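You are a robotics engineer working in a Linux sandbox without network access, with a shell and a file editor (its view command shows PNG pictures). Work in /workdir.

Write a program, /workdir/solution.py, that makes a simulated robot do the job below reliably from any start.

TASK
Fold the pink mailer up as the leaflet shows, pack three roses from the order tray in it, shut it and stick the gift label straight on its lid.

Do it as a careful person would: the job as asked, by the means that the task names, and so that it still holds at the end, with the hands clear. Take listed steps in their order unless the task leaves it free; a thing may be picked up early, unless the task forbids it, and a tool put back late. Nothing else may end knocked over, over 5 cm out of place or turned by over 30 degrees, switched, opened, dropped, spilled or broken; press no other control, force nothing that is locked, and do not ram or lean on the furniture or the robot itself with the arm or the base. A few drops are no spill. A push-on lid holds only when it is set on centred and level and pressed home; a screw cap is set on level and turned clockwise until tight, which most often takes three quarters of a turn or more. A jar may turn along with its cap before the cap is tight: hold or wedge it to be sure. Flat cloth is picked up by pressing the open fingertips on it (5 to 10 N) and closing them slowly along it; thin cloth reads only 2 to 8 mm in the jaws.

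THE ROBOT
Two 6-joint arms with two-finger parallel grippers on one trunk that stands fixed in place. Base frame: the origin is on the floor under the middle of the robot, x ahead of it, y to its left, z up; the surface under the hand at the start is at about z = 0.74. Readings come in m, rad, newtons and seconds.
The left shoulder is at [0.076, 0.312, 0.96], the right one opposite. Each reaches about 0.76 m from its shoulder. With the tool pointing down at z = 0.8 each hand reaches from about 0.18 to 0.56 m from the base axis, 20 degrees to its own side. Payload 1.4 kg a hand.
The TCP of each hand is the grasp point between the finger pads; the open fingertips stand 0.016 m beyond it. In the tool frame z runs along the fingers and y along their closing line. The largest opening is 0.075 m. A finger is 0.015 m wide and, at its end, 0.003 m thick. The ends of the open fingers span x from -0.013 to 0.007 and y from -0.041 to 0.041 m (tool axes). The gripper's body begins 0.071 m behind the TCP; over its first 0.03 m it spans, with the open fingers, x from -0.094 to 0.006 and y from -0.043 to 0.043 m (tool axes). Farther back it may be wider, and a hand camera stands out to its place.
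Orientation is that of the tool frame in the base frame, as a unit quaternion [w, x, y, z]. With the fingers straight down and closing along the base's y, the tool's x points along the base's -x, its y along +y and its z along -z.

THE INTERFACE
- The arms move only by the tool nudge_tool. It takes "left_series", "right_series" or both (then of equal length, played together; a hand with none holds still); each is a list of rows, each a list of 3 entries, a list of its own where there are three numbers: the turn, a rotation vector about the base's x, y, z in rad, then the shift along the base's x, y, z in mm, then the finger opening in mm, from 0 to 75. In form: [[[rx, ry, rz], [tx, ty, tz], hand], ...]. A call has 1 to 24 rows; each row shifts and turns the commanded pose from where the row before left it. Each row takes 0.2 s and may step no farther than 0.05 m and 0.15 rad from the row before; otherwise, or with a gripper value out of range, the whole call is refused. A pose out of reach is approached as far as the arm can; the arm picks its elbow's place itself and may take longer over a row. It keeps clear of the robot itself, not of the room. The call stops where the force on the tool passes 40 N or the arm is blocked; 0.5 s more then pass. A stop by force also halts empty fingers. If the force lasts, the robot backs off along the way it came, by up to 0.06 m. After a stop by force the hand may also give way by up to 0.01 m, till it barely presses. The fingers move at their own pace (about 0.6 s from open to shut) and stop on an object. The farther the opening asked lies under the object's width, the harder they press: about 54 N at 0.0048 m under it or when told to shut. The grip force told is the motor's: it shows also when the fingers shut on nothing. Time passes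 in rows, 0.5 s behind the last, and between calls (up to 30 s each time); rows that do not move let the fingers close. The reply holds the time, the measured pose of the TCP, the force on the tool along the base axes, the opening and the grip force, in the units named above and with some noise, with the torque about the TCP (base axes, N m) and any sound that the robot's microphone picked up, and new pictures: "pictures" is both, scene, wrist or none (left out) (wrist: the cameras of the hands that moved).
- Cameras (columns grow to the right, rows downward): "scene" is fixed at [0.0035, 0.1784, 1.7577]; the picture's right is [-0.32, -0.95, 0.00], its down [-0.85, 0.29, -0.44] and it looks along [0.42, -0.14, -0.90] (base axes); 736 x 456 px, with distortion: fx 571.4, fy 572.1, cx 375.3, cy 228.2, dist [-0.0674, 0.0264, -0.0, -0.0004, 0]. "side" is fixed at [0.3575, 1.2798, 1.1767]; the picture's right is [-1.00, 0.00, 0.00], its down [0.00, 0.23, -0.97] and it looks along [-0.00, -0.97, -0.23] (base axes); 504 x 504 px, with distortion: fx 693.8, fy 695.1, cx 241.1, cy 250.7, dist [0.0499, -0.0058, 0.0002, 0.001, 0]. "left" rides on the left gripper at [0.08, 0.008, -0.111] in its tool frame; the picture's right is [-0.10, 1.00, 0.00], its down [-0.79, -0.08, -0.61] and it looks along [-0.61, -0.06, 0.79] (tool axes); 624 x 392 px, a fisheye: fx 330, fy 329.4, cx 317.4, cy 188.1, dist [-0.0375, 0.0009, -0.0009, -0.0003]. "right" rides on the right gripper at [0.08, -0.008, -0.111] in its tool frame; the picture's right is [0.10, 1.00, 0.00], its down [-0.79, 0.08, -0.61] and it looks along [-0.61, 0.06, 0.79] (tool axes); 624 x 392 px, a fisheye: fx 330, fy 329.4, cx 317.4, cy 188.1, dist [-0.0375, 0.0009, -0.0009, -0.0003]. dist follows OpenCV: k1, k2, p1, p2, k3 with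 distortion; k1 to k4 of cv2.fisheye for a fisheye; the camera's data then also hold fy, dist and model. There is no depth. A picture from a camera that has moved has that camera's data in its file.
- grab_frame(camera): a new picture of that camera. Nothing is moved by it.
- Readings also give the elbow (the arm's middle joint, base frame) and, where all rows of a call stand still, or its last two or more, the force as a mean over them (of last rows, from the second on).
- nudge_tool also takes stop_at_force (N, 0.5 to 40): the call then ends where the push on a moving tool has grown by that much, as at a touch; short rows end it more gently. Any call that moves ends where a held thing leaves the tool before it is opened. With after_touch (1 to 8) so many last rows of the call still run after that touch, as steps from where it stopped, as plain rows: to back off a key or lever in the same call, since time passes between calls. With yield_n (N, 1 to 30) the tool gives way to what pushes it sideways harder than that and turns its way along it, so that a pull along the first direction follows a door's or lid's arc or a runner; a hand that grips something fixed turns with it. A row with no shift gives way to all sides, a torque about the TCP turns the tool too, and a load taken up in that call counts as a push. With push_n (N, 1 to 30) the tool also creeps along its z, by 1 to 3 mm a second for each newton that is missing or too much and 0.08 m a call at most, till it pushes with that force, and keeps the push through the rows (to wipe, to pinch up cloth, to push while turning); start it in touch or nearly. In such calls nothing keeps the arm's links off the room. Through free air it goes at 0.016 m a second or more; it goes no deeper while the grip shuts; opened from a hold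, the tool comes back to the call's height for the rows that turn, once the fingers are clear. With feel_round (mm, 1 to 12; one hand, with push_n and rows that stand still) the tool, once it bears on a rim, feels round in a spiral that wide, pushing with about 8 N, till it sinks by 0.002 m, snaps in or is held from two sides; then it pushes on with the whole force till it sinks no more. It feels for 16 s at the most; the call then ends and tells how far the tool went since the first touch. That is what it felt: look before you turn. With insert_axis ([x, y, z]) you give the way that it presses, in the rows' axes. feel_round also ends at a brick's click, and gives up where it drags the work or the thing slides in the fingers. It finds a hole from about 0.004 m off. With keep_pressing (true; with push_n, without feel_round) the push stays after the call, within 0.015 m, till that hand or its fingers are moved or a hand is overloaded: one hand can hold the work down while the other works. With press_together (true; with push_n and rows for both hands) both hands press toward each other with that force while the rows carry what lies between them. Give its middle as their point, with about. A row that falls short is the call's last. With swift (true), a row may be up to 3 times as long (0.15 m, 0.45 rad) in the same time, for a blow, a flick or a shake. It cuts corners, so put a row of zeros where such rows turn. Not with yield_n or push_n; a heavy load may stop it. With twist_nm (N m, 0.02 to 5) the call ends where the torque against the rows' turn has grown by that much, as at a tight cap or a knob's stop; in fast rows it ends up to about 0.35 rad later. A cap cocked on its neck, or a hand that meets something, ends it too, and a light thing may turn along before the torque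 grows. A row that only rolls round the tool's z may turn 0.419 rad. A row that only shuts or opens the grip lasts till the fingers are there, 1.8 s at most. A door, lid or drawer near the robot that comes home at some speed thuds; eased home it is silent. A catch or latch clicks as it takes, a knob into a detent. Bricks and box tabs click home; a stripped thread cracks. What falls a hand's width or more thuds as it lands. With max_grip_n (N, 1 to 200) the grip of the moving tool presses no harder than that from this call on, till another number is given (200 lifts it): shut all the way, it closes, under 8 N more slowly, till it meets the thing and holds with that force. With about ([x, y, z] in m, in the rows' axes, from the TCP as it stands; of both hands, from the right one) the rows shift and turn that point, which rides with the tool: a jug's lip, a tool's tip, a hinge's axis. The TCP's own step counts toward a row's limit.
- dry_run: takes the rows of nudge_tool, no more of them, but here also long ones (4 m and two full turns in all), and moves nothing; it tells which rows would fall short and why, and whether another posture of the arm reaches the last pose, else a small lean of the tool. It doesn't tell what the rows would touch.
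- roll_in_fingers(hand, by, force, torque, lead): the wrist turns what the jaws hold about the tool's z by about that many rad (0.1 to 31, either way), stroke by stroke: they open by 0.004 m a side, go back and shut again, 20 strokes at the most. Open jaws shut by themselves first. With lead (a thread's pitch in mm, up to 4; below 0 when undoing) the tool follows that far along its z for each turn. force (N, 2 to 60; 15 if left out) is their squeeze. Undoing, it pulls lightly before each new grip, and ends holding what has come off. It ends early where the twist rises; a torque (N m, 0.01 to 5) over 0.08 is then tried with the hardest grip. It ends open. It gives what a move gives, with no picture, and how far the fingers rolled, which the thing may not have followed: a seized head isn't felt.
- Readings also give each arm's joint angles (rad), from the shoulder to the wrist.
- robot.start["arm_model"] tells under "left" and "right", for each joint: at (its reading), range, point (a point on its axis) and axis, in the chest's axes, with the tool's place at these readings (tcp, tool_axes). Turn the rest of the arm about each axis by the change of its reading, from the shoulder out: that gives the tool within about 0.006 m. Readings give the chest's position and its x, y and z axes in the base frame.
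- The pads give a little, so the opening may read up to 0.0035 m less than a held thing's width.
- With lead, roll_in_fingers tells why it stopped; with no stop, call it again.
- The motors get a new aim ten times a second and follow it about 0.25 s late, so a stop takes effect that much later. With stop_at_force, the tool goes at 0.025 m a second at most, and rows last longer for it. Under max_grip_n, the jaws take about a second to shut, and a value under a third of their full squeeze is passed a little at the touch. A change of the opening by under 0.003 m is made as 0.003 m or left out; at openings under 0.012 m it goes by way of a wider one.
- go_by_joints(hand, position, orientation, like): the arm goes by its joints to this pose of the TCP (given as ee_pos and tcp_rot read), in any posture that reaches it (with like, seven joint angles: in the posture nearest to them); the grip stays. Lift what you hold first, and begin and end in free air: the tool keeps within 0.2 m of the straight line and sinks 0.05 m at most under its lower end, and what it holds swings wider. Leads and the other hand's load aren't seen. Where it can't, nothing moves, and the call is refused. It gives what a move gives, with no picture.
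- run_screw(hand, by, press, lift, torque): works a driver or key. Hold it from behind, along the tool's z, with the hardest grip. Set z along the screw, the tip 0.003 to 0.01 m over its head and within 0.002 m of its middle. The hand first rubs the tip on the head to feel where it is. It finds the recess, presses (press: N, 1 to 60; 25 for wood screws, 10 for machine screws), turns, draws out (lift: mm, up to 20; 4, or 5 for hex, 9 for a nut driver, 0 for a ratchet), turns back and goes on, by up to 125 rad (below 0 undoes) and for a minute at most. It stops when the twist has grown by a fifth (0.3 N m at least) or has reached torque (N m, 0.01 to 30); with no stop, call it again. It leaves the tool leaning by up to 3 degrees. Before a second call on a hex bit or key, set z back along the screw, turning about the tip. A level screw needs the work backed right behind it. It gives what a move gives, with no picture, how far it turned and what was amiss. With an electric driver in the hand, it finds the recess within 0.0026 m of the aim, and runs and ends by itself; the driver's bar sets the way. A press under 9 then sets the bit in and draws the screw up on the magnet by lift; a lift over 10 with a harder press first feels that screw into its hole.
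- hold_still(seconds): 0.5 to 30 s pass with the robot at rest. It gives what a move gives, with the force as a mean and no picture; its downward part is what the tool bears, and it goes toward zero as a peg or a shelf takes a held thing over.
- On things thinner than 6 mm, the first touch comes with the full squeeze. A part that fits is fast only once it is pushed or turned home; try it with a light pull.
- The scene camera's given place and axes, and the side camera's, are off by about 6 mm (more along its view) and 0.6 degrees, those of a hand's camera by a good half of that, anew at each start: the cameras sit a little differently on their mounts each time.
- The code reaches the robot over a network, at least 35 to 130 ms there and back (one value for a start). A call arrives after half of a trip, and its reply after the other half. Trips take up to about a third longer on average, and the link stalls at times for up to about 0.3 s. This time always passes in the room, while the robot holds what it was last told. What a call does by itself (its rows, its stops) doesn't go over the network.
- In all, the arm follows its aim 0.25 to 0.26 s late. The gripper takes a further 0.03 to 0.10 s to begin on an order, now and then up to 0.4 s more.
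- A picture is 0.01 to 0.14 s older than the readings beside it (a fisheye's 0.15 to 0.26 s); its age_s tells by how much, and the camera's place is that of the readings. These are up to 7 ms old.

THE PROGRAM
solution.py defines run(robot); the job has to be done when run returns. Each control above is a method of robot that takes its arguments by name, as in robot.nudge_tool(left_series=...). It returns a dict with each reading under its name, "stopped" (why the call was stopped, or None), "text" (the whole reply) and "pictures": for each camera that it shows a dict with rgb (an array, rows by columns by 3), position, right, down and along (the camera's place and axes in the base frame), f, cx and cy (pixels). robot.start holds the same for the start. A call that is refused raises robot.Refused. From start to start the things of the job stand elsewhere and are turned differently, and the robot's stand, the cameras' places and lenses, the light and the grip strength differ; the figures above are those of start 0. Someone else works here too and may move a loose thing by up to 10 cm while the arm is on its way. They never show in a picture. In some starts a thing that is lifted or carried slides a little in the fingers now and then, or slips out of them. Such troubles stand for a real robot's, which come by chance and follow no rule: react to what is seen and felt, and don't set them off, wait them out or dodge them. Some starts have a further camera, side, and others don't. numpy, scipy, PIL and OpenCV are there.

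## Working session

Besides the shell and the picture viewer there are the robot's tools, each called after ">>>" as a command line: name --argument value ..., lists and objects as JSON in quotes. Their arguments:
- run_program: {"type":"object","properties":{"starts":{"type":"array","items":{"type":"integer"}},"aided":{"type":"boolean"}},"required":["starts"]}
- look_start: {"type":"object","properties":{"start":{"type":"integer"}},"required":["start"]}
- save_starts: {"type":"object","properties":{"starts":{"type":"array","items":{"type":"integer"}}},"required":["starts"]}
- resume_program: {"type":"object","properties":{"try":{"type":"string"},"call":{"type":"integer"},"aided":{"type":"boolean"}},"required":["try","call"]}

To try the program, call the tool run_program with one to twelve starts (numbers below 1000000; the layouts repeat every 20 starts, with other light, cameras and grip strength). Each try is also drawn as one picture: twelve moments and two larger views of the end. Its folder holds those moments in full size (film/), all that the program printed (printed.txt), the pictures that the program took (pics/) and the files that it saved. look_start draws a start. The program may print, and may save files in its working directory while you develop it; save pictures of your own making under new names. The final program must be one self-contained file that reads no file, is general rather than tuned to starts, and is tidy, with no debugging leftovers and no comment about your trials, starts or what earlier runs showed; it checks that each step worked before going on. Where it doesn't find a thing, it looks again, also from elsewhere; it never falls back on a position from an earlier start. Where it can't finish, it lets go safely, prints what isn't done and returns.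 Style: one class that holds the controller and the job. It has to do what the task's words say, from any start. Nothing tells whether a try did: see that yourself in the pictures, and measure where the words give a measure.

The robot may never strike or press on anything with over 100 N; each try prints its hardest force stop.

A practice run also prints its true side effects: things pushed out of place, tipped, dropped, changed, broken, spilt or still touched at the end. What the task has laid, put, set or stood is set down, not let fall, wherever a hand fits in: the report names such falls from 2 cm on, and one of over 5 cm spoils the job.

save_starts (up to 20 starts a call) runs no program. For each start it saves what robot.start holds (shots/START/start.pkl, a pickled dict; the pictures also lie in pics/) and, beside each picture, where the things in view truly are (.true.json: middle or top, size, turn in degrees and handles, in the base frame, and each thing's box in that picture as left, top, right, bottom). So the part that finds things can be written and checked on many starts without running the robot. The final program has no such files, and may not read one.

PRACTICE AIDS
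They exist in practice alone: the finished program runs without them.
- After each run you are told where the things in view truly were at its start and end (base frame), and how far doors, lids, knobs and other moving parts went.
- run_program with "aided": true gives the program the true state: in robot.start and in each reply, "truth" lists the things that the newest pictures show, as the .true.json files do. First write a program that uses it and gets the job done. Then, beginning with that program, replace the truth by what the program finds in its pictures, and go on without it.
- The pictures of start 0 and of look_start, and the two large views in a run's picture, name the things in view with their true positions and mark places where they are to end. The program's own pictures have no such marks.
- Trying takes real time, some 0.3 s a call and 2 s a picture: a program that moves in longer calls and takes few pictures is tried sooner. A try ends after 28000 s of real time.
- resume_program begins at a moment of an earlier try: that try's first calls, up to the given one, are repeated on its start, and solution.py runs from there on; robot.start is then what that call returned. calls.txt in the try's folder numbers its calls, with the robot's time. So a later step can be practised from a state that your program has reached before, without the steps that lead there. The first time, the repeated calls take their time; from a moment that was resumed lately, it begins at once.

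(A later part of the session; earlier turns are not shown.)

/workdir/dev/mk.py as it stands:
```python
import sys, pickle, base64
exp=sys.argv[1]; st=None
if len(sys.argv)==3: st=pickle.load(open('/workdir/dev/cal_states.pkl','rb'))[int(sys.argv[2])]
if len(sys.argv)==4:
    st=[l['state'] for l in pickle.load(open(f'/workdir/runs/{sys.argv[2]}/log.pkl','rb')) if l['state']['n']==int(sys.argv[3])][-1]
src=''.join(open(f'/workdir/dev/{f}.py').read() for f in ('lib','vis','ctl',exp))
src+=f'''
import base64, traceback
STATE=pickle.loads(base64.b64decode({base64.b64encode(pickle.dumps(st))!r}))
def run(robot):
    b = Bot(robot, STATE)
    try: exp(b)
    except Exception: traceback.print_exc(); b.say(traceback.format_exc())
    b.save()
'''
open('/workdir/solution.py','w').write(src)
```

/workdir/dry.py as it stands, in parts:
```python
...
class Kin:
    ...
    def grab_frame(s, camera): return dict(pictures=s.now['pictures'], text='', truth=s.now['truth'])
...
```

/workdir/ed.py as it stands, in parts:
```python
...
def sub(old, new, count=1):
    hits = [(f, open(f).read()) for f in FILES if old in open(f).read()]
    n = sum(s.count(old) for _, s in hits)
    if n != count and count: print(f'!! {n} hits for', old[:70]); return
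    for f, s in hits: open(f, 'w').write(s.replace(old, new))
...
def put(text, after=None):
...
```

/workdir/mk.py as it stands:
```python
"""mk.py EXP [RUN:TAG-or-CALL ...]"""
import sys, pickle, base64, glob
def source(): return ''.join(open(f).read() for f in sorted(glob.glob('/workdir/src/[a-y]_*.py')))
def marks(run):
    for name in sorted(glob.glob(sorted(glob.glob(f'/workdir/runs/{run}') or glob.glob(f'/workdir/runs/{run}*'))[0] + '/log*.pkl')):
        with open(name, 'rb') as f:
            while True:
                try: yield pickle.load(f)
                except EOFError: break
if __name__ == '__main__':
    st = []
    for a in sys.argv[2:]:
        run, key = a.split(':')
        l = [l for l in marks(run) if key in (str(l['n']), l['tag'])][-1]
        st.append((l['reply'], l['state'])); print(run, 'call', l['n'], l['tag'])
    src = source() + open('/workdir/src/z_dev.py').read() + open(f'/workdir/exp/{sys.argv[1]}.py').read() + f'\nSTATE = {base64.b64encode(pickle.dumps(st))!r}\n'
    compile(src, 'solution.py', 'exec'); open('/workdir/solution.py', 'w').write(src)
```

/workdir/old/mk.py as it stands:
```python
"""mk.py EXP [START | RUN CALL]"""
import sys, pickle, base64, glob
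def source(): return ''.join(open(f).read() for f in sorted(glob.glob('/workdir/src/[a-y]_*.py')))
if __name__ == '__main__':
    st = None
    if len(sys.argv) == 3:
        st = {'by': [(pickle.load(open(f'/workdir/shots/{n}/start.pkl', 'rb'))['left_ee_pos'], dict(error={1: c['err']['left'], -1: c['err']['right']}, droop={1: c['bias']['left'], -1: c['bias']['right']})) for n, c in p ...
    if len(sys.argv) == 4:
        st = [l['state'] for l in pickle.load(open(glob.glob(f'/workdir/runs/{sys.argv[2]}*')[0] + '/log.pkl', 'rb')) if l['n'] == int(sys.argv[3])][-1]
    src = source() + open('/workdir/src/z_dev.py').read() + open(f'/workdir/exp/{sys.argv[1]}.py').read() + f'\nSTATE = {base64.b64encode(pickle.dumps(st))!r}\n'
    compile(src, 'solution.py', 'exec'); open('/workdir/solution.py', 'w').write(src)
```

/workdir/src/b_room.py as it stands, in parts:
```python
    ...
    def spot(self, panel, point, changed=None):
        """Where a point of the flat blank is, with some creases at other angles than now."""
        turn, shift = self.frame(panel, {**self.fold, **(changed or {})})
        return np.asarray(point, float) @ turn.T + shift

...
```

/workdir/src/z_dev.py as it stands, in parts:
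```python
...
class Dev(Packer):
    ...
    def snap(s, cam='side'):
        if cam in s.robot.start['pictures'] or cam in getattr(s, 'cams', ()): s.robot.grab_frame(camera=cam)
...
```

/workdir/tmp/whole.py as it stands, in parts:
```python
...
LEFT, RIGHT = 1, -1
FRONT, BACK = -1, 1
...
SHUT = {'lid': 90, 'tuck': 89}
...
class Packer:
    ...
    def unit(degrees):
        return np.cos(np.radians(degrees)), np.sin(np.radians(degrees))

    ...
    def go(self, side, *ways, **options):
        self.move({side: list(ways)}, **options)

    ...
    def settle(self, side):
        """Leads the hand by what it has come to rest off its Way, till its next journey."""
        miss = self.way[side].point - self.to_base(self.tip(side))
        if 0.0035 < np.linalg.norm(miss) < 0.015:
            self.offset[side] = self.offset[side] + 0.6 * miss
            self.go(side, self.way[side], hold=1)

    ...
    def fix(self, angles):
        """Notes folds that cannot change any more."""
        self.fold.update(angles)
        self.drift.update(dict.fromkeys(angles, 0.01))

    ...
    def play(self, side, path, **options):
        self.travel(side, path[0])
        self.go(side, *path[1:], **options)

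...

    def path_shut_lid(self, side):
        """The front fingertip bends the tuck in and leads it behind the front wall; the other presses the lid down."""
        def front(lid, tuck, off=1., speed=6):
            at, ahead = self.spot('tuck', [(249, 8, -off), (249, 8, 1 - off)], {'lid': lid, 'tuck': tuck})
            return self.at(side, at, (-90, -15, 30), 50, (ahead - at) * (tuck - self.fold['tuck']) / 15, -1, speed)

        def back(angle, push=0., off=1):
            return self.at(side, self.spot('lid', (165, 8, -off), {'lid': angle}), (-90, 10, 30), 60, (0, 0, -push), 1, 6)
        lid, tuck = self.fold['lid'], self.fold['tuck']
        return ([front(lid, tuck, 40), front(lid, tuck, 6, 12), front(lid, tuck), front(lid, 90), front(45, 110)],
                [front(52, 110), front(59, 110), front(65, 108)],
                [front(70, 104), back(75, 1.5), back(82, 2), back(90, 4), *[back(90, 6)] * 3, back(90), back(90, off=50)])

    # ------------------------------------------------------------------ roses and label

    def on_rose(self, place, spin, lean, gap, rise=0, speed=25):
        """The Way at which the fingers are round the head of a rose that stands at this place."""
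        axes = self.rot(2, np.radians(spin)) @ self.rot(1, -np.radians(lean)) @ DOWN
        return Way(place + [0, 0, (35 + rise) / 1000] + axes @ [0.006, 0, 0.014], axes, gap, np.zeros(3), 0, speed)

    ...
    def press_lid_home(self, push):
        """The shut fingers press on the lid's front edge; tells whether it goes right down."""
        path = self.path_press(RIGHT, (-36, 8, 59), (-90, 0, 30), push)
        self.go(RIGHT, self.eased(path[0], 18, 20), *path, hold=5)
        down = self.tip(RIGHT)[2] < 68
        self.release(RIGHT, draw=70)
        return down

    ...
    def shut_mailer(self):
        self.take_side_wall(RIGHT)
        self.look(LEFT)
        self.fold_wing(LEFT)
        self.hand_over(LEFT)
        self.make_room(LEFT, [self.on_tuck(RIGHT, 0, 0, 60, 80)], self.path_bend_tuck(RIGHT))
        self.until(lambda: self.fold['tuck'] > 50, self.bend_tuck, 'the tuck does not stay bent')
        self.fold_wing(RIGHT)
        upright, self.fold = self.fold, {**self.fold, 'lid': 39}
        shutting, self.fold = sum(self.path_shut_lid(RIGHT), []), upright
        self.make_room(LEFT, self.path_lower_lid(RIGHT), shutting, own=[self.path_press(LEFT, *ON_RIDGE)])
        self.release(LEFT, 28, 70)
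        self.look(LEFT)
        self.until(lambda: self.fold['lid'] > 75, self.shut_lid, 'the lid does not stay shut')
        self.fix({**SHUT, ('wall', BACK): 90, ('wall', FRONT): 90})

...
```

```bash
cd /workdir && for r in runs/092*; do echo $r $(grep ' roses ' $r/log.txt | tail -1 | sed 's/.*true//') $(grep -o 'llw=[0-9]*' $r/log.txt | tail -1) $(grep -o 'rlw=[0-9]*' $r/log.txt | tail -1) $(ls $r/pics | grep -c side); done; cat > exp/l1.py <<'E'
class Exp(Dev):
    def exp(s):
        s.watch = 1
        a, b, c = s.path_shut_lid(RIGHT)
        s.play(RIGHT, a)
        for _ in range(2): s.settle(RIGHT)
        for w in b: s.go(RIGHT, w)
        s.offset[RIGHT] = np.zeros(3); s.robot.grab_frame(camera='left'); s.snap()
        for w in c[:4]: s.go(RIGHT, w); s.robot.grab_frame(camera='left'); s.snap()
        s.go(RIGHT, *c[4:7]); s.go(RIGHT, *c[7:])
E
python3 mk.py l1 092_start76:574 092_start69:593 092_start66:570
```

```text
runs/092_start60 ['[23,-3,0]', '[-8,-48,0]', '[2,37,0]'] llw=75 rlw=94 2
runs/092_start61 ['[24,-5,0]', '[-6,-40,0]', '[4,38,0]'] llw=97 rlw=96 2
runs/092_start63 ['[23,-1,0]', '[-7,-45,0]', '[-2,37,0]'] llw=96 rlw=96 2
runs/092_start64 ['[26,-2,0]', '[-4,-43,0]', '[-2,40,0]'] llw=95 rlw=96 2
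runs/092_start65 ['[22,0,0]', '[-7,-45,0]', '[1,41,0]'] llw=96 rlw=98 2
runs/092_start66 ['[23,-1,0]', '[-6,-43,0]', '[1,37,0]'] llw=95 rlw=98 2
runs/092_start67 ['[31,1,0]', '[6,-41,0]', '[2,37,0]'] llw=96 rlw=96 2
runs/092_start68 ['[23,-4,0]', '[-8,-48,0]', '[-1,40,0]'] llw=96 rlw=97 2
runs/092_start69 ['[26,-2,0]', '[-5,-45,0]', '[0,35,0]'] llw=96 rlw=96 2
runs/092_start70 ['[27,-2,0]', '[-3,-45,0]', '[2,37,0]'] llw=95 rlw=97 2
runs/092_start76 ['[25,-2,0]', '[-6,-46,0]', '[1,37,0]'] llw=97 rlw=97 2
runs/092_start77 ['[21,1,0]', '[57,311,0]', '[17,414,0]'] llw=2 rlw=3 2
092_start76 call 574 lower_lid
092_start69 call 593 lower_lid
092_start66 call 570 lower_lid
```

>>> resume_program --try "092_start76" --call 574 --aided true

```text
start 76: the program ran to its end; ended at 1149 s after 22 calls; force stops 0; side effects: gift mailer lid is still touched; gift mailer left side is still touched; gift mailer left roll is still touched; picture: runs/093_start76/film.png
truly, at the start (base frame, m): pink mailer middle [0.413, -0.046, 0.741], turned -71.0 degrees; rose middle [0.428, 0.258, 0.769], turned -50.0 degrees; pink mailer inside top [0.417, -0.045, 0.743], turned -71.0 degrees; rose middle [0.396, 0.327, 0.769], turned 20.0 degrees; rose middle [0.504, 0.265, 0.769], turned -120.0 degrees; gift label middle [0.518, -0.353, 0.815], turned -72.0 degrees; pink mailer front wall middle [0.335, -0.073, 0.741], turned to -0.0 degrees (shut 90.0, open 0.0); pink mailer right front ear middle [0.371, -0.175, 0.741], turned to -0.0 degrees (shut 90.0, open 0.0); pink mailer left inner wall middle [0.355, 0.124, 0.741], turned to -0.0 degrees (shut 90.0, open 0.0); order tray middle [0.439, 0.277, 0.746], turned 60.0 degrees; pink mailer left wall top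 middle [0.365, 0.094, 0.741], turned to -0.0 degrees (shut 90.0, open 0.0); pink mailer right outer wall middle [0.451, -0.157, 0.741], turned to 0.0 degrees (shut 90.0, open 0.0); pink mailer left front ear middle [0.301, 0.03, 0.741], turned to -0.0 degrees (shut 90.0, open 0.0); pink mailer right wall top middle [0.461, -0.187, 0.741], turned to -0.0 degrees (shut 90.0, open 0.0); pink mailer left outer wall middle [0.375, 0.064, 0.741], turned to 0.0 degrees (shut 90.0, open 0.0); pink mailer right inner wall middle [0.471, -0.217, 0.741], turned to -0.0 degrees (shut 90.0, open 0.0)
truly, at the end (base frame, m): pink mailer middle [0.372, -0.063, 0.741], turned -103.0 degrees; rose middle [0.396, -0.071, 0.768], turned -145.0 degrees; rose middle [0.356, -0.106, 0.768], turned -114.0 degrees; rose middle [0.382, -0.027, 0.768], turned -82.0 degrees; gift label middle [0.518, -0.353, 0.815], turned -72.0 degrees; pink mailer left wall top middle [0.39, 0.019, 0.799], turned to 82.1 degrees (shut 90.0, open 0.0); pink mailer left lid wing middle [0.387, 0.01, 0.818], turned to 96.5 degrees (shut 90.0, open 0.0); pink mailer tuck flap middle [0.327, -0.053, 0.854], turned to 76.6 degrees (shut 90.0, open 0.0); pink mailer left outer wall middle [0.391, 0.023, 0.77], turned to 90.4 degrees (shut 90.0, open 0.0); pink mailer left inner wall middle [0.389, 0.016, 0.771], turned to 97.2 degrees (shut 90.0, open 0.0); pink mailer lid middle [0.385, -0.066, 0.833], turned to 47.0 degrees (shut 90.0, open 0.0); pink mailer right lid wing middle [0.355, -0.136, 0.819], turned to 97.1 degrees (shut 90.0, open 0.0); pink mailer right wall top middle [0.353, -0.146, 0.799], turned to 80.5 degrees (shut 90.0, open 0.0); pink mailer front wall middle [0.319, -0.051, 0.77], turned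 to 89.7 degrees (shut 90.0, open 0.0); pink mailer back wall middle [0.424, -0.075, 0.77], turned to 91.2 degrees (shut 90.0, open 0.0); pink mailer right inner wall middle [0.354, -0.142, 0.772], turned to 98.7 degrees (shut 90.0, open 0.0)
truly, parts that move: pink mailer front wall turns from 90 (shut) to 0 (open) degrees: -0 at the start, -1.1 to 89.7 on the way, 89.7 at the end; pink mailer right front ear turns from 90 (shut) to 0 (open) degrees: -0 at the start, -0 to 168.1 on the way, 89.5 at the end; pink mailer left inner wall turns from 90 (shut) to 0 (open) degrees: -0 at the start, -0.2 to 109.8 on the way, 97.2 at the end; pink mailer left wall top turns from 90 (shut) to 0 (open) degrees: -0 at the start, -0.1 to 98.6 on the way, 82.1 at the end; pink mailer right outer wall turns from 90 (shut) to 0 (open) degrees: 0 at the start, -0.1 to 90.4 on the way, 89.6 at the end; pink mailer left front ear turns from 90 (shut) to 0 (open) degrees: -0 at the start, -0 to 167.2 on the way, 90 at the end; pink mailer right wall top turns from 90 (shut) to 0 (open) degrees: -0 at the start, -0 to 98.9 on the way, 80.5 at the end; pink mailer left outer wall turns from 90 (shut) to 0 (open) degrees: 0 at the start, -1 to 90.4 on the way, 90.4 at the end
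```

```bash
cd /workdir; cat lg; T=20 ./lg
```

```text
#!/bin/bash
for r in $(ls /workdir/runs | tail -${1:-1}); do echo $r; cut -c1-330 /workdir/runs/$r/log.txt | tail -${T:-999}; done
093_start76
576 play r [-41,-11,97] d=[0,-3,-2] F=[-2,1,3] g=50.5 bw=90 fw=89 l=46 tk=112
577 settle r [-40,-11,98] d=[1,-3,-1] F=[-5,-5,1] g=50.5 
578 exp r [-43,-11,87] d=[2,-3,0] F=[-2,-1,3] g=50.5 l=52 tk=113
579 exp r [-41,-10,77] d=[7,-2,2] F=[-1,-2,4] g=50.2 l=57 llw=96 tk=120
580 exp r [-39,-8,71] d=[12,0,7] F=[-2,-2,6] g=50.3 bw=92 fw=90 l=61 tk=124
583 exp r [-38,-7,66] d=[15,1,11] F=[-3,-3,8] g=50.3 bw=89 l=65 tk=125
586 exp r [26,-3,85] d=[27,5,12] F=[0,-2,4] g=57.5 bw=90 l=48 tk=130
589 exp r [26,-3,84] d=[28,5,18] F=[2,-2,13] g=57.5 
592 exp r [26,-2,84] d=[29,6,25] F=[0,-5,20] g=58.0 l=49
595 exp r [26,-2,84] d=[29,6,25] F=[-1,-5,21] g=58.1 l=50
596 exp r [0,-6,108] d=[6,2,1] F=[0,0,-2] g=57.3 bw=91 l=47 tk=77
end t 1148.6 cpu 2
```

```bash
cd /workdir; ls runs | tail -3; ls runs/093_start76/pics | tail -30; R=093 C=3 S=0.7 ./mo left 5
```

```text
092_start76
092_start77
093_start76
640_side.json
640_side.png
641_right.json
641_right.png
642_left.json
642_left.png
643_side.json
643_side.png
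644_right.json
644_right.png
645_left.json
645_left.png
646_side.json
646_side.png
647_right.json
647_right.png
648_left.json
648_left.png
649_side.json
649_side.png
650_right.json
650_right.png
651_left.json
651_left.png
652_side.json
652_side.png
653_right.json
653_right.png
654_right.json
654_right.png
```

View /workdir/tmp/a.png

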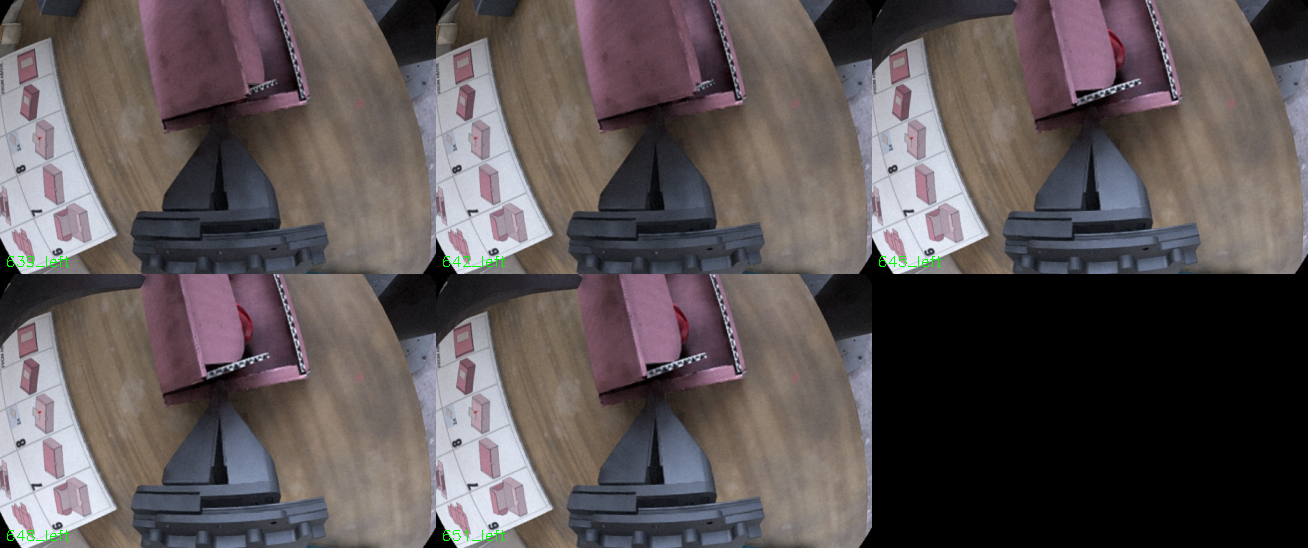

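```bash
cd /workdir && cat > tmp/e.py <<'E'
from ed import *
put('''
    def path_shut_lid(self, side):
        """The front fingertip bends the tuck in and leads it behind the front wall; the other presses the lid down."""
        def on_lid(angle, push):
            c, s = self.unit(angle)
            return np.array([-push * c, 0, -push * s])

        def front(lid, tuck, push=0., off=1., speed=6):
            at, ahead = self.spot('tuck', [(249, 8, -off), (249, 8, 1 - off)], {'lid': lid, 'tuck': tuck})
            force = (ahead - at) * (tuck - self.fold['tuck']) / 15 + on_lid(lid, push)
            return self.at(side, at, (-90, -15, 30), 50, force, -1, speed)

        def back(lid, u, lean, push=0., off=1):
            return self.at(side, self.spot('lid', (u, 8, -off), {'lid': lid}), (-90, lean, 30), 50, on_lid(lid - 10, push), 1, 6)
        lid, tuck = self.fold['lid'], self.fold['tuck']
        return ([front(lid, tuck, 0, 40), front(lid, tuck, 0, 6, 12), front(lid, tuck), front(lid, 90), front(45, 110)],
                [front(52, 110), front(59, 110, 1.5), front(65, 108, 3)],
                [back(73, 174, -10, 4), back(82, 182, 2, 4), *[back(90, 184, 12, 6)] * 4, back(90, 184, 12), back(90, 184, 12, off=50)])
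''')
E
PYTHONPATH=. python3 tmp/e.py; python3 ed.py path_shut_lid | head -30; cat > exp/l1.py <<'E'
class Exp(Dev):
    def exp(s):
        s.watch = 1
        a, b, c = s.path_shut_lid(RIGHT)
        s.play(RIGHT, a)
        for _ in range(2): s.settle(RIGHT)
        for w in b: s.go(RIGHT, w)
        s.offset[RIGHT] = np.zeros(3)
        for w in c[:3]: s.go(RIGHT, w)
        s.go(RIGHT, *c[3:6]); s.go(RIGHT, *c[6:]); s.press_lid_home(7)
E
python3 mk.py l1 092_start76:574 092_start69:593 092_start66:570
```

```text
    def path_shut_lid(self, side):
        """The front fingertip bends the tuck in and leads it behind the front wall; the other presses the lid down."""
        def on_lid(angle, push):
            c, s = self.unit(angle)
            return np.array([-push * c, 0, -push * s])

        def front(lid, tuck, push=0., off=1., speed=6):
            at, ahead = self.spot('tuck', [(249, 8, -off), (249, 8, 1 - off)], {'lid': lid, 'tuck': tuck})
            force = (ahead - at) * (tuck - self.fold['tuck']) / 15 + on_lid(lid, push)
            return self.at(side, at, (-90, -15, 30), 50, force, -1, speed)

        def back(lid, u, lean, push=0., off=1):
            return self.at(side, self.spot('lid', (u, 8, -off), {'lid': lid}), (-90, lean, 30), 50, on_lid(lid - 10, push), 1, 6)
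        lid, tuck = self.fold['lid'], self.fold['tuck']
        return ([front(lid, tuck, 0, 40), front(lid, tuck, 0, 6, 12), front(lid, tuck), front(lid, 90), front(45, 110)],
                [front(52, 110), front(59, 110, 1.5), front(65, 108, 3)],
                [back(73, 174, -10, 4), back(82, 182, 2, 4), *[back(90, 184, 12, 6)] * 4, back(90, 184, 12), back(90, 184, 12, off=50)])

092_start76 call 574 lower_lid
092_start69 call 593 lower_lid
092_start66 call 570 lower_lid
```

>>> resume_program --try "092_start76" --call 574 --aided true

```text
start 76: the program ran to its end; ended at 1153 s after 13 calls; force stops 0; side effects: gift mailer left side is still touched; gift mailer left roll is still touched; picture: runs/094_start76/film.png
truly, at the start (base frame, m): pink mailer middle [0.413, -0.046, 0.741], turned -71.0 degrees; rose middle [0.428, 0.258, 0.769], turned -50.0 degrees; pink mailer inside top [0.417, -0.045, 0.743], turned -71.0 degrees; rose middle [0.396, 0.327, 0.769], turned 20.0 degrees; rose middle [0.504, 0.265, 0.769], turned -120.0 degrees; gift label middle [0.518, -0.353, 0.815], turned -72.0 degrees; pink mailer front wall middle [0.335, -0.073, 0.741], turned to -0.0 degrees (shut 90.0, open 0.0); pink mailer right front ear middle [0.371, -0.175, 0.741], turned to -0.0 degrees (shut 90.0, open 0.0); pink mailer left inner wall middle [0.355, 0.124, 0.741], turned to -0.0 degrees (shut 90.0, open 0.0); order tray middle [0.439, 0.277, 0.746], turned 60.0 degrees; pink mailer left wall top middle [0.365, 0.094, 0.741], turned to -0.0 degrees (shut 90.0, open 0.0); pink mailer right outer wall middle [0.451, -0.157, 0.741], turned to 0.0 degrees (shut 90.0, open 0.0); pink mailer left front ear middle [0.301, 0.03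, 0.741], turned to -0.0 degrees (shut 90.0, open 0.0); pink mailer right wall top middle [0.461, -0.187, 0.741], turned to -0.0 degrees (shut 90.0, open 0.0); pink mailer left outer wall middle [0.375, 0.064, 0.741], turned to 0.0 degrees (shut 90.0, open 0.0); pink mailer right inner wall middle [0.471, -0.217, 0.741], turned to -0.0 degrees (shut 90.0, open 0.0)
truly, at the end (base frame, m): pink mailer middle [0.372, -0.063, 0.741], turned -103.0 degrees; rose middle [0.396, -0.071, 0.768], turned -145.0 degrees; rose middle [0.356, -0.106, 0.768], turned -114.0 degrees; rose middle [0.382, -0.027, 0.768], turned -82.0 degrees; gift label middle [0.518, -0.353, 0.815], turned -72.0 degrees; pink mailer left wall top middle [0.39, 0.019, 0.799], turned to 82.1 degrees (shut 90.0, open 0.0); pink mailer left lid wing middle [0.389, 0.009, 0.776], turned to 97.4 degrees (shut 90.0, open 0.0); pink mailer left outer wall middle [0.391, 0.023, 0.77], turned to 90.4 degrees (shut 90.0, open 0.0); pink mailer left inner wall middle [0.389, 0.016, 0.771], turned to 97.1 degrees (shut 90.0, open 0.0); pink mailer right wall top middle [0.353, -0.146, 0.799], turned to 80.5 degrees (shut 90.0, open 0.0); pink mailer lid middle [0.372, -0.063, 0.796], turned to 91.3 degrees (shut 90.0, open 0.0); pink mailer right lid wing middle [0.356, -0.136, 0.776], turned to 97.1 degrees (shut 90.0, open 0.0); pink mailer right inner wall middle [0.354, -0.142, 0.772], turned to 98.7 degrees (shut 90.0, open 0.0); pink mailer tuck flap middle [0.321, -0.052, 0.769], turned to 88.2 degrees (shut 90.0, open 0.0); pink mailer front wall middle [0.318, -0.051, 0.77], turned to 89.2 degrees (shut 90.0, open 0.0); pink mailer back wall middle [0.424, -0.075, 0.77], turned to 91.2 degrees (shut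 90.0, open 0.0)
truly, parts that move: pink mailer front wall turns from 90 (shut) to 0 (open) degrees: -0 at the start, -0 to 89.7 on the way, 89.2 at the end; pink mailer right front ear turns from 90 (shut) to 0 (open) degrees: -0 at the start, -0 to 89.5 on the way, 89.5 at the end; pink mailer left inner wall turns from 90 (shut) to 0 (open) degrees: -0 at the start, -0 to 97.2 on the way, 97.1 at the end; pink mailer left wall top turns from 90 (shut) to 0 (open) degrees: -0 at the start, -0 to 82.1 on the way, 82.1 at the end; pink mailer right outer wall turns from 90 (shut) to 0 (open) degrees: 0 at the start, 0 to 89.6 on the way, 89.6 at the end; pink mailer left front ear turns from 90 (shut) to 0 (open) degrees: -0 at the start, -0 to 90 on the way, 90 at the end; pink mailer right wall top turns from 90 (shut) to 0 (open) degrees: -0 at the start, -0 to 80.5 on the way, 80.5 at the end; pink mailer left outer wall turns from 90 (shut) to 0 (open) degrees: 0 at the start, 0 to 90.4 on the way, 90.4 at the end
```

```bash
cd /workdir; T=20 ./lg
```

```text
094_start76
576 play r [-41,-11,97] d=[0,-3,-2] F=[-2,1,3] g=50.5 bw=90 l=46 tk=112
577 settle r [-40,-11,98] d=[1,-3,-1] F=[-5,-5,1] g=50.5 
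578 exp r [-43,-11,87] d=[2,-3,0] F=[-2,-1,3] g=50.5 l=52 tk=113
579 exp r [-44,-10,77] d=[4,-2,2] F=[-2,-3,6] g=50.0 l=58 tk=117
580 exp r [-46,-10,66] d=[4,-2,1] F=[-2,-2,7] g=50.3 bw=91 l=70 tk=115
581 exp r [-2,-12,76] d=[8,-4,0] F=[1,-2,5] g=50.8 bw=92 l=72 tk=111
582 exp r [-2,-12,76] d=[17,-4,9] F=[-2,-3,7] g=51.3 l=73 tk=106
583 exp r [-7,-12,60] d=[15,-4,3] F=[0,-2,7] g=49.8 fw=89 l=91 label=[204,-252,75,31,0] tk=88
584 exp r [-7,-12,60] d=[15,-4,3] F=[0,-2,8] g=49.8 
585 exp r [-22,-6,108] d=[3,2,2] F=[-1,0,-2] g=49.6 bw=91
586 press_lid_home r [-38,-8,59] d=[-2,0,0] F=[0,-1,10] g=0.0 bw=92
587 release r [-35,-40,121] d=[1,3,1] F=[-1,2,-2] g=0.0 bw=91
end t 1153.2 cpu 1
```

```bash
cd /workdir && for n in 60 68; do echo == $n; awk '/LOOK shut_lid/{p=1} /===== shut/{p=0} p' runs/092_start$n/log.txt | grep -v -E 'travel|release|settle|play l|press l' | cut -c1-130 | sed 's/label=[^ ]*//'; done; grep -n 'llw=' runs/092_start60/log.txt | tail -8 | cut -c1-120;  for r in runs/092*; do grep -E 'LOOK shut_lid.* l=' $r/log.txt | tail -1; done
```

```text
== 60
565 LOOK shut_lid  => ok 0.03/0 [-4,-1,0]
568 play r [37,-8,155] d=[0,0,0] F=[-4,-3,0] g=0.0 bw=91 l=42
574 LOOK lower_lid  => ok 0.04/0 l=42 tk=50 [-4,0,0]
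576 play r [-38,-13,97] d=[3,-5,-1] F=[-3,0,4] g=50.2 bw=90 l=48 tk=114
579 shut_lid r [-43,-12,70] d=[7,-4,6] F=[-2,-2,5] g=50.4 bw=92 l=65 tk=116
581 shut_lid r [1,-6,109] d=[7,2,1] F=[1,0,-2] g=59.4 box=[-3,0,0] fw=89 l=47 tk=70
582 press_lid_home r [-45,-7,66] d=[-9,1,7] F=[-1,-2,14] g=0.0 box=[-4,0,0] fw=90 l=87  tk=40
591 LOOK shut_lid  => ok 0.04/0 l=50 tk=57 [-2,0,0]
601 LOOK shut_lid  => BAD 0.09/60 [-2,0,0]
606 LOOK shut_lid  => ok 0.05/0 bw=93 l=49 tk=59 llw=76 rlw=94 [-3,0,0]
609 play r [-38,-12,96] d=[4,-4,-3] F=[-4,-3,0] g=50.6 bw=92 fw=89 l=50 tk=113
612 shut_lid r [-44,-10,70] d=[6,-2,6] F=[-1,-2,6] g=50.0 fw=91 l=67 tk=114
614 shut_lid r [-3,-7,107] d=[2,1,0] F=[0,0,-3] g=59.8 bw=91 fw=89 l=91  lfe=91 tk=88
615 press_lid_home r [-36,-8,59] d=[0,0,0] F=[0,-1,11] g=0.0 bw=89 l=92
624 LOOK shut_lid  => ok 0.02/0 l=83 tk=89 llw=76 [-3,1,0]
== 68
582 LOOK shut_lid  => ok 0.03/0 [-2,-2,0]
585 play r [36,-8,153] d=[0,0,-1] F=[-5,-4,-2] g=0.0 bw=91 l=42
591 LOOK lower_lid  => ok 0.03/0 l=41 tk=58 [-4,-2,0]
593 play r [-42,-10,98] d=[-1,-2,0] F=[-4,0,4] g=50.3 bw=89 fw=91 l=49 tk=110
594 shut_lid r [-43,-10,70] d=[7,-2,5] F=[-2,-3,5] g=50.3 bw=87 fw=90 l=67 tk=118
596 shut_lid r [1,-8,106] d=[6,0,-2] F=[0,0,-2] g=58.9 bw=89 fw=91 l=48 rlw=97 tk=71
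597 press_lid_home r [-42,-6,66] d=[-6,2,7] F=[-1,-3,16] g=0.0 box=[-3,-2,0] bw=91 l=87  tk=44
606 LOOK shut_lid  => ok 0.02/0 l=50 tk=58 [-2,-1,0]
615 LOOK shut_lid  => ok 0.03/0 [-2,-2,0]
617 play r [-39,-11,98] d=[2,-3,-1] F=[-5,-3,1] g=50.3 bw=89 l=49 tk=112
620 shut_lid r [-41,-8,70] d=[9,0,5] F=[-1,-1,4] g=49.9 l=66 tk=119
622 shut_lid r [-3,-9,106] d=[2,-1,-1] F=[-1,0,-2] g=58.5 bw=91 l=51 tk=72
623 press_lid_home r [-43,-7,66] d=[-7,1,7] F=[-4,-3,17] g=0.0 l=87  tk=42
632 LOOK shut_lid  => ok 0.02/0 l=51 tk=59 [-1,0,0]
641 LOOK shut_lid box=[-1,-1,0] => ok 0.02/0 [-2,-1,0]
643 play r [-40,-13,96] d=[1,-5,-3] F=[-5,-3,2] g=50.3 box=[-1,-1,0] bw=90 tk=110
646 shut_lid r [-44,-7,70] d=[6,1,5] F=[-1,-1,4] g=50.3 l=68 tk=114
648 shut_lid r [-2,-8,106] d=[3,0,-1] F=[0,-1,-3] g=60.1 box=[-1,-2,0] bw=89 l=76 tk=100
649 press_lid_home r [-41,-9,58] d=[-5,-1,-1] F=[0,-1,11] g=0.0 bw=91 fw=89 l=92  tk=88
658 LOOK shut_lid  => ok 0.02/0 l=120 tk=76 [-2,-1,0]
203:461 LOOK bend_wing  => ok 0.01/0 l=-3 llw=38 [-2,1,0]
204:464 play l [51,45,108] d=[-5,5,-2] F=[-6,4,3] g=7.1 box=[-1,0,-1] llw=172
205:466 pinch_wing l [58,170,110] d=[0,0,0] F=[-5,-3,1] g=69.9 bw=89 llw=96
206:472 LOOK pinch_wing  => ok 0.02/0 l=-4 llw=95 [-2,2,0]
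270:606 LOOK shut_lid  => ok 0.05/0 bw=93 l=49 tk=59 llw=76 rlw=94 [-3,0,0]
281:624 LOOK shut_lid  => ok 0.02/0 l=83 tk=89 llw=76 [-3,1,0]
296:640 LOOK push_to bw=92 l=91 => ok 0.03/0 llw=76 [-2,0,0]
297:646 LOOK stick_label  => ok 0.03/0 llw=75 [-1,1,0]
624 LOOK shut_lid  => ok 0.02/0 l=83 tk=89 llw=76 [-3,1,0]
630 LOOK shut_lid  => ok 0.02/0 l=116 tk=60 [-2,0,0]
597 LOOK shut_lid  => ok 0.02/0 l=115 tk=88 [-1,-1,0]
594 LOOK shut_lid  => ok 0.02/0 l=115 tk=112 [-2,0,0]
613 LOOK shut_lid  => ok 0.02/0 l=120 tk=51 [-1,0,0]
639 LOOK shut_lid  => ok 0.02/0 l=51 tk=59 [-2,1,0]
684 LOOK shut_lid  => ok 0.03/0 l=52 tk=60 [-4,0,1]
658 LOOK shut_lid  => ok 0.02/0 l=120 tk=76 [-2,-1,0]
662 LOOK shut_lid  => ok 0.02/0 l=52 tk=58 [-3,0,0]
660 LOOK shut_lid  => ok 0.01/0 l=52 tk=61 [-2,0,0]
640 LOOK shut_lid  => ok 0.01/0 l=51 tk=62 [-2,0,0]
```

```bash
cd /workdir && cat > tmp/e.py <<'E'
from ed import *
sub("on_lid(lid - 10, push)","on_lid(lid - 20, push)")
sub("self.fix({**SHUT, ('wall', BACK): 90, ('wall', FRONT): 90})","self.fix({**SHUT, ('wall', BACK): 90, ('wall', FRONT): 90, ('wing', LEFT): 95, ('wing', RIGHT): 95})")
E
PYTHONPATH=. python3 tmp/e.py; python3 mk.py y2 && T=300 python3 dry.py 12; df -h /workdir | tail -1; du -sh runs
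```

```text
5 
680 stick_label l [19,31,13] d=[-11,34,-46] F=[0,1,0] g=2.5 
681 stick_label l [32,-3,73] d=[2,0,6] F=[0,1,0] g=2.5 
682 release l [31,21,111] d=[1,2,5] F=[0,1,0] g=2.5 
===== stick_label 686 1028.6000000000827
687 release l [42,35,192] d=[2,1,6] F=[0,1,0] g=22.5 
end t 1041.0000000000846 cpu 32

/dev/vda        252G  6.3G   75G   8% /
3.9G	runs
```

>>> run_program --starts '[62,71,72,73,74,75,78,79,86,87,89,97]' --aided true

```text
start 62: the program ran to its end; ended at 1362 s after 704 calls; force stops 0; side effects: none; picture: runs/095_start62/film.png
truly, at the start (base frame, m): pink mailer middle [0.458, -0.218, 0.741], turned -107.0 degrees; rose middle [0.418, 0.192, 0.769], turned 40.0 degrees; pink mailer inside top [0.462, -0.22, 0.743], turned -107.0 degrees; rose middle [0.472, 0.139, 0.769], turned -30.0 degrees; rose middle [0.541, 0.172, 0.769], turned -100.0 degrees; gift label middle [0.563, -0.477, 0.815], turned -81.0 degrees; pink mailer front wall middle [0.379, -0.195, 0.741], turned to -0.0 degrees (shut 90.0, open 0.0); pink mailer right front ear middle [0.349, -0.299, 0.741], turned to -0.0 degrees (shut 90.0, open 0.0); pink mailer left front ear middle [0.412, -0.091, 0.741], turned to -0.0 degrees (shut 90.0, open 0.0); pink mailer right outer wall middle [0.424, -0.33, 0.741], turned to 0.0 degrees (shut 90.0, open 0.0); pink mailer right wall top middle [0.415, -0.361, 0.741], turned to -0.0 degrees (shut 90.0, open 0.0); pink mailer left outer wall middle [0.492, -0.107, 0.741], turned to 0.0 degrees (shut 90.0, open 0.0); pink mailer right inner wall middle [0.405, -0.391, 0.741], turned to -0.0 degrees (shut 90.0, open 0.0); pink mailer back wall middle [0.537, -0.242, 0.741], turned to -0.0 degrees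 (shut 90.0, open 0.0); pink mailer left wall top middle [0.501, -0.076, 0.741], turned to -0.0 degrees (shut 90.0, open 0.0); pink mailer right back ear middle [0.504, -0.346, 0.741], turned to 0.0 degrees (shut 90.0, open 0.0)
truly, at the end (base frame, m): pink mailer middle [0.41, -0.076, 0.741], turned -109.0 degrees; rose middle [0.435, -0.082, 0.768], turned -8.0 degrees; pink mailer inside top [0.414, -0.078, 0.743], turned -109.0 degrees; rose middle [0.397, -0.116, 0.768], turned -127.0 degrees; rose middle [0.41, -0.036, 0.768], turned -63.0 degrees; gift label middle [0.563, -0.477, 0.815], turned -81.0 degrees; pink mailer right wall top middle [0.383, -0.157, 0.799], turned to 80.6 degrees (shut 90.0, open 0.0); pink mailer right lid wing middle [0.384, -0.147, 0.813], turned to 95.4 degrees (shut 90.0, open 0.0); pink mailer right outer wall middle [0.381, -0.16, 0.77], turned to 89.6 degrees (shut 90.0, open 0.0); label feeder middle [0.608, -0.47, 0.777], turned -81.0 degrees; pink mailer right front ear middle [0.354, -0.147, 0.768], turned to 89.5 degrees (shut 90.0, open 0.0); pink mailer right inner wall middle [0.384, -0.154, 0.772], turned to 98.6 degrees (shut 90.0, open 0.0); pink mailer right back ear middle [0.411, -0.167, 0.768], turned to 89.5 degrees (shut 90.0, open 0.0); order tray middle [0.481, 0.171, 0.746], turned 82.0 degrees
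truly, parts that move: pink mailer front wall turns from 90 (shut) to 0 (open) degrees: -0 at the start, -0.4 to 91.2 on the way, 90.6 at the end; pink mailer right front ear turns from 90 (shut) to 0 (open) degrees: -0 at the start, -0 to 168.3 on the way, 89.5 at the end; pink mailer left front ear turns from 90 (shut) to 0 (open) degrees: -0 at the start, -0 to 167 on the way, 89.5 at the end; pink mailer right outer wall turns from 90 (shut) to 0 (open) degrees: 0 at the start, -0.2 to 90.4 on the way, 89.6 at the end; pink mailer right wall top turns from 90 (shut) to 0 (open) degrees: -0 at the start, -0 to 98.9 on the way, 80.6 at the end; pink mailer left outer wall turns from 90 (shut) to 0 (open) degrees: 0 at the start, -1.3 to 90.5 on the way, 89.6 at the end; pink mailer right inner wall turns from 90 (shut) to 0 (open) degrees: -0 at the start, -0 to 101.9 on the way, 98.6 at the end; pink mailer back wall turns from 90 (shut) to 0 (open) degrees: -0 at the start, -0 to 162 on the way, 90.3 at the end
Not done: shut the lid, stick the label on. Reason: the lid does not stay shut.

start 71: the program ran to its end; ended at 1412 s after 700 calls; force stops 1, the hardest at 40 N; side effects: none; picture: runs/095_start71/film.png
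truly, at the start (base frame, m): pink mailer middle [0.418, 0.038, 0.741], turned -71.0 degrees; rose middle [0.551, 0.377, 0.769], turned -11.0 degrees; pink mailer inside top [0.421, 0.04, 0.743], turned -71.0 degrees; rose middle [0.483, 0.411, 0.769], turned 59.0 degrees; rose middle [0.606, 0.43, 0.769], turned -81.0 degrees; gift label middle [0.516, -0.229, 0.815], turned -112.0 degrees; label feeder middle [0.558, -0.246, 0.777], turned -112.0 degrees; pink mailer right front ear middle [0.375, -0.09, 0.741], turned to -0.0 degrees (shut 90.0, open 0.0); pink mailer right inner wall middle [0.475, -0.132, 0.741], turned to -0.0 degrees (shut 90.0, open 0.0); pink mailer right wall top middle [0.465, -0.103, 0.741], turned to -0.0 degrees (shut 90.0, open 0.0); pink mailer right outer wall middle [0.455, -0.073, 0.741], turned to 0.0 degrees (shut 90.0, open 0.0); pink mailer left inner wall middle [0.36, 0.209, 0.741], turned to -0.0 degrees (shut 90.0, open 0.0); order tray middle [0.548, 0.399, 0.746], turned 99.0 degrees; pink mailer left wall top middle [0.37, 0.179, 0.741], turned to -0.0 degrees (shut 90.0, open 0.0)
truly, at the end (base frame, m): pink mailer middle [0.404, -0.07, 0.741], turned -77.0 degrees; rose middle [0.425, -0.056, 0.768], turned -124.0 degrees; pink mailer inside top [0.408, -0.069, 0.743], turned -77.0 degrees; rose middle [0.411, -0.107, 0.768], turned -95.0 degrees; rose middle [0.386, -0.027, 0.768], turned -15.0 degrees; gift label middle [0.409, -0.088, 0.798], turned -81.0 degrees; order tray middle [0.548, 0.399, 0.746], turned 99.0 degrees; pink mailer right front ear middle [0.392, -0.16, 0.769], turned to 89.5 degrees (shut 90.0, open 0.0); pink mailer right wall top middle [0.422, -0.153, 0.799], turned to 80.5 degrees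 (shut 90.0, open 0.0); pink mailer right outer wall middle [0.423, -0.156, 0.77], turned to 89.6 degrees (shut 90.0, open 0.0); pink mailer right inner wall middle [0.421, -0.149, 0.772], turned to 98.6 degrees (shut 90.0, open 0.0); pink mailer right lid wing middle [0.421, -0.142, 0.776], turned to 96.9 degrees (shut 90.0, open 0.0); label feeder middle [0.558, -0.246, 0.777], turned -112.0 degrees; pink mailer right back ear middle [0.451, -0.146, 0.768], turned to 89.5 degrees (shut 90.0, open 0.0)
truly, parts that move: pink mailer right front ear turns from 90 (shut) to 0 (open) degrees: -0 at the start, -0 to 167.6 on the way, 89.5 at the end; pink mailer right inner wall turns from 90 (shut) to 0 (open) degrees: -0 at the start, -0 to 106.7 on the way, 98.6 at the end; pink mailer right wall top turns from 90 (shut) to 0 (open) degrees: -0 at the start, -0 to 98.7 on the way, 80.5 at the end; pink mailer right outer wall turns from 90 (shut) to 0 (open) degrees: 0 at the start, -0.1 to 90.4 on the way, 89.6 at the end; pink mailer left inner wall turns from 90 (shut) to 0 (open) degrees: -0 at the start, -0 to 110.9 on the way, 96.2 at the end; pink mailer left wall top turns from 90 (shut) to 0 (open) degrees: -0 at the start, -0 to 98.2 on the way, 83.1 at the end; pink mailer left outer wall turns from 90 (shut) to 0 (open) degrees: 0 at the start, 0 to 90.4 on the way, 89.5 at the end; pink mailer left front ear turns from 90 (shut) to 0 (open) degrees: -0 at the start, -0 to 166.5 on the way, 89.5 at the end

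start 72: the program ran to its end; ended at 1350 s after 671 calls; force stops 0; side effects: none; picture: runs/095_start72/film.png
truly, at the start (base frame, m): pink mailer middle [0.456, 0.0, 0.741], turned -122.0 degrees; rose middle [0.553, 0.367, 0.769], turned 53.0 degrees; pink mailer inside top [0.459, -0.002, 0.743], turned -122.0 degrees; rose middle [0.652, 0.292, 0.769], turned -167.0 degrees; rose middle [0.629, 0.365, 0.769], turned 123.0 degrees; gift label middle [0.543, -0.332, 0.815], turned -106.0 degrees; pink mailer right front ear middle [0.33, -0.049, 0.741], turned to -0.0 degrees (shut 90.0, open 0.0); pink mailer right wall top middle [0.377, -0.126, 0.741], turned to -0.0 degrees (shut 90.0, open 0.0); pink mailer right inner wall middle [0.361, -0.153, 0.741], turned to -0.0 degrees (shut 90.0, open 0.0); pink mailer right outer wall middle [0.394, -0.099, 0.741], turned to 0.0 degrees (shut 90.0, open 0.0); pink mailer front wall middle [0.386, 0.044, 0.741], turned to -0.0 degrees (shut 90.0, open 0.0); pink mailer right back ear middle [0.467, -0.135, 0.741], turned to 0.0 degrees (shut 90.0, open 0.0); pink mailer back wall middle [0.526, -0.043, 0.741], turned to -0.0 degrees (shut 90.0, open 0.0); pink mailer left front ear middle [0.444, 0.135, 0.741], turned to -0.0 degrees (shut 90.0, open 0.0); pink mailer right lid wing middle [0.544, -0.169, 0.741], turned to 0.0 degrees (shut 90.0, open 0.0); pink mailer left outer wall middle [0.517, 0.1, 0.741], turned to 0.0 degrees (shut 90.0, open 0.0)
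truly, at the end (base frame, m): pink mailer middle [0.426, 0.035, 0.741], turned -85.0 degrees; rose middle [0.455, 0.037, 0.768], turned 150.0 degrees; pink mailer inside top [0.43, 0.036, 0.743], turned -85.0 degrees; rose middle [0.435, -0.011, 0.768], turned 21.0 degrees; rose middle [0.421, 0.077, 0.768], turned -32.0 degrees; gift label middle [0.426, 0.013, 0.798], turned -86.0 degrees; label feeder middle [0.587, -0.344, 0.777], turned -106.0 degrees; pink mailer left wall top middle [0.418, 0.12, 0.799], turned to 81.6 degrees (shut 90.0, open 0.0); pink mailer left front ear middle [0.388, 0.117, 0.769], turned to 89.5 degrees (shut 90.0, open 0.0); pink mailer left outer wall middle [0.418, 0.123, 0.77], turned to 89.6 degrees (shut 90.0, open 0.0); pink mailer left inner wall middle [0.419, 0.116, 0.772], turned to 97.6 degrees (shut 90.0, open 0.0); order tray middle [0.615, 0.347, 0.746], turned -127.0 degrees
truly, parts that move: pink mailer right front ear turns from 90 (shut) to 0 (open) degrees: -0 at the start, -0 to 168.1 on the way, 89.5 at the end; pink mailer right wall top turns from 90 (shut) to 0 (open) degrees: -0 at the start, -0 to 98.3 on the way, 81.8 at the end; pink mailer right inner wall turns from 90 (shut) to 0 (open) degrees: -0 at the start, -0 to 109.9 on the way, 97.4 at the end; pink mailer right outer wall turns from 90 (shut) to 0 (open) degrees: 0 at the start, -0.1 to 90.4 on the way, 89.6 at the end; pink mailer front wall turns from 90 (shut) to 0 (open) degrees: -0 at the start, -0.2 to 89.7 on the way, 89.4 at the end; pink mailer right back ear turns from 90 (shut) to 0 (open) degrees: 0 at the start, -69.6 to 145.7 on the way, 89.5 at the end; pink mailer back wall turns from 90 (shut) to 0 (open) degrees: -0 at the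 start, -0 to 159.9 on the way, 91.1 at the end; pink mailer left front ear turns from 90 (shut) to 0 (open) degrees: -0 at the start, -0.4 to 172 on the way, 89.5 at the end

start 73: the program ran to its end; ended at 1428 s after 721 calls; force stops 0; side effects: none; picture: runs/095_start73/film.png
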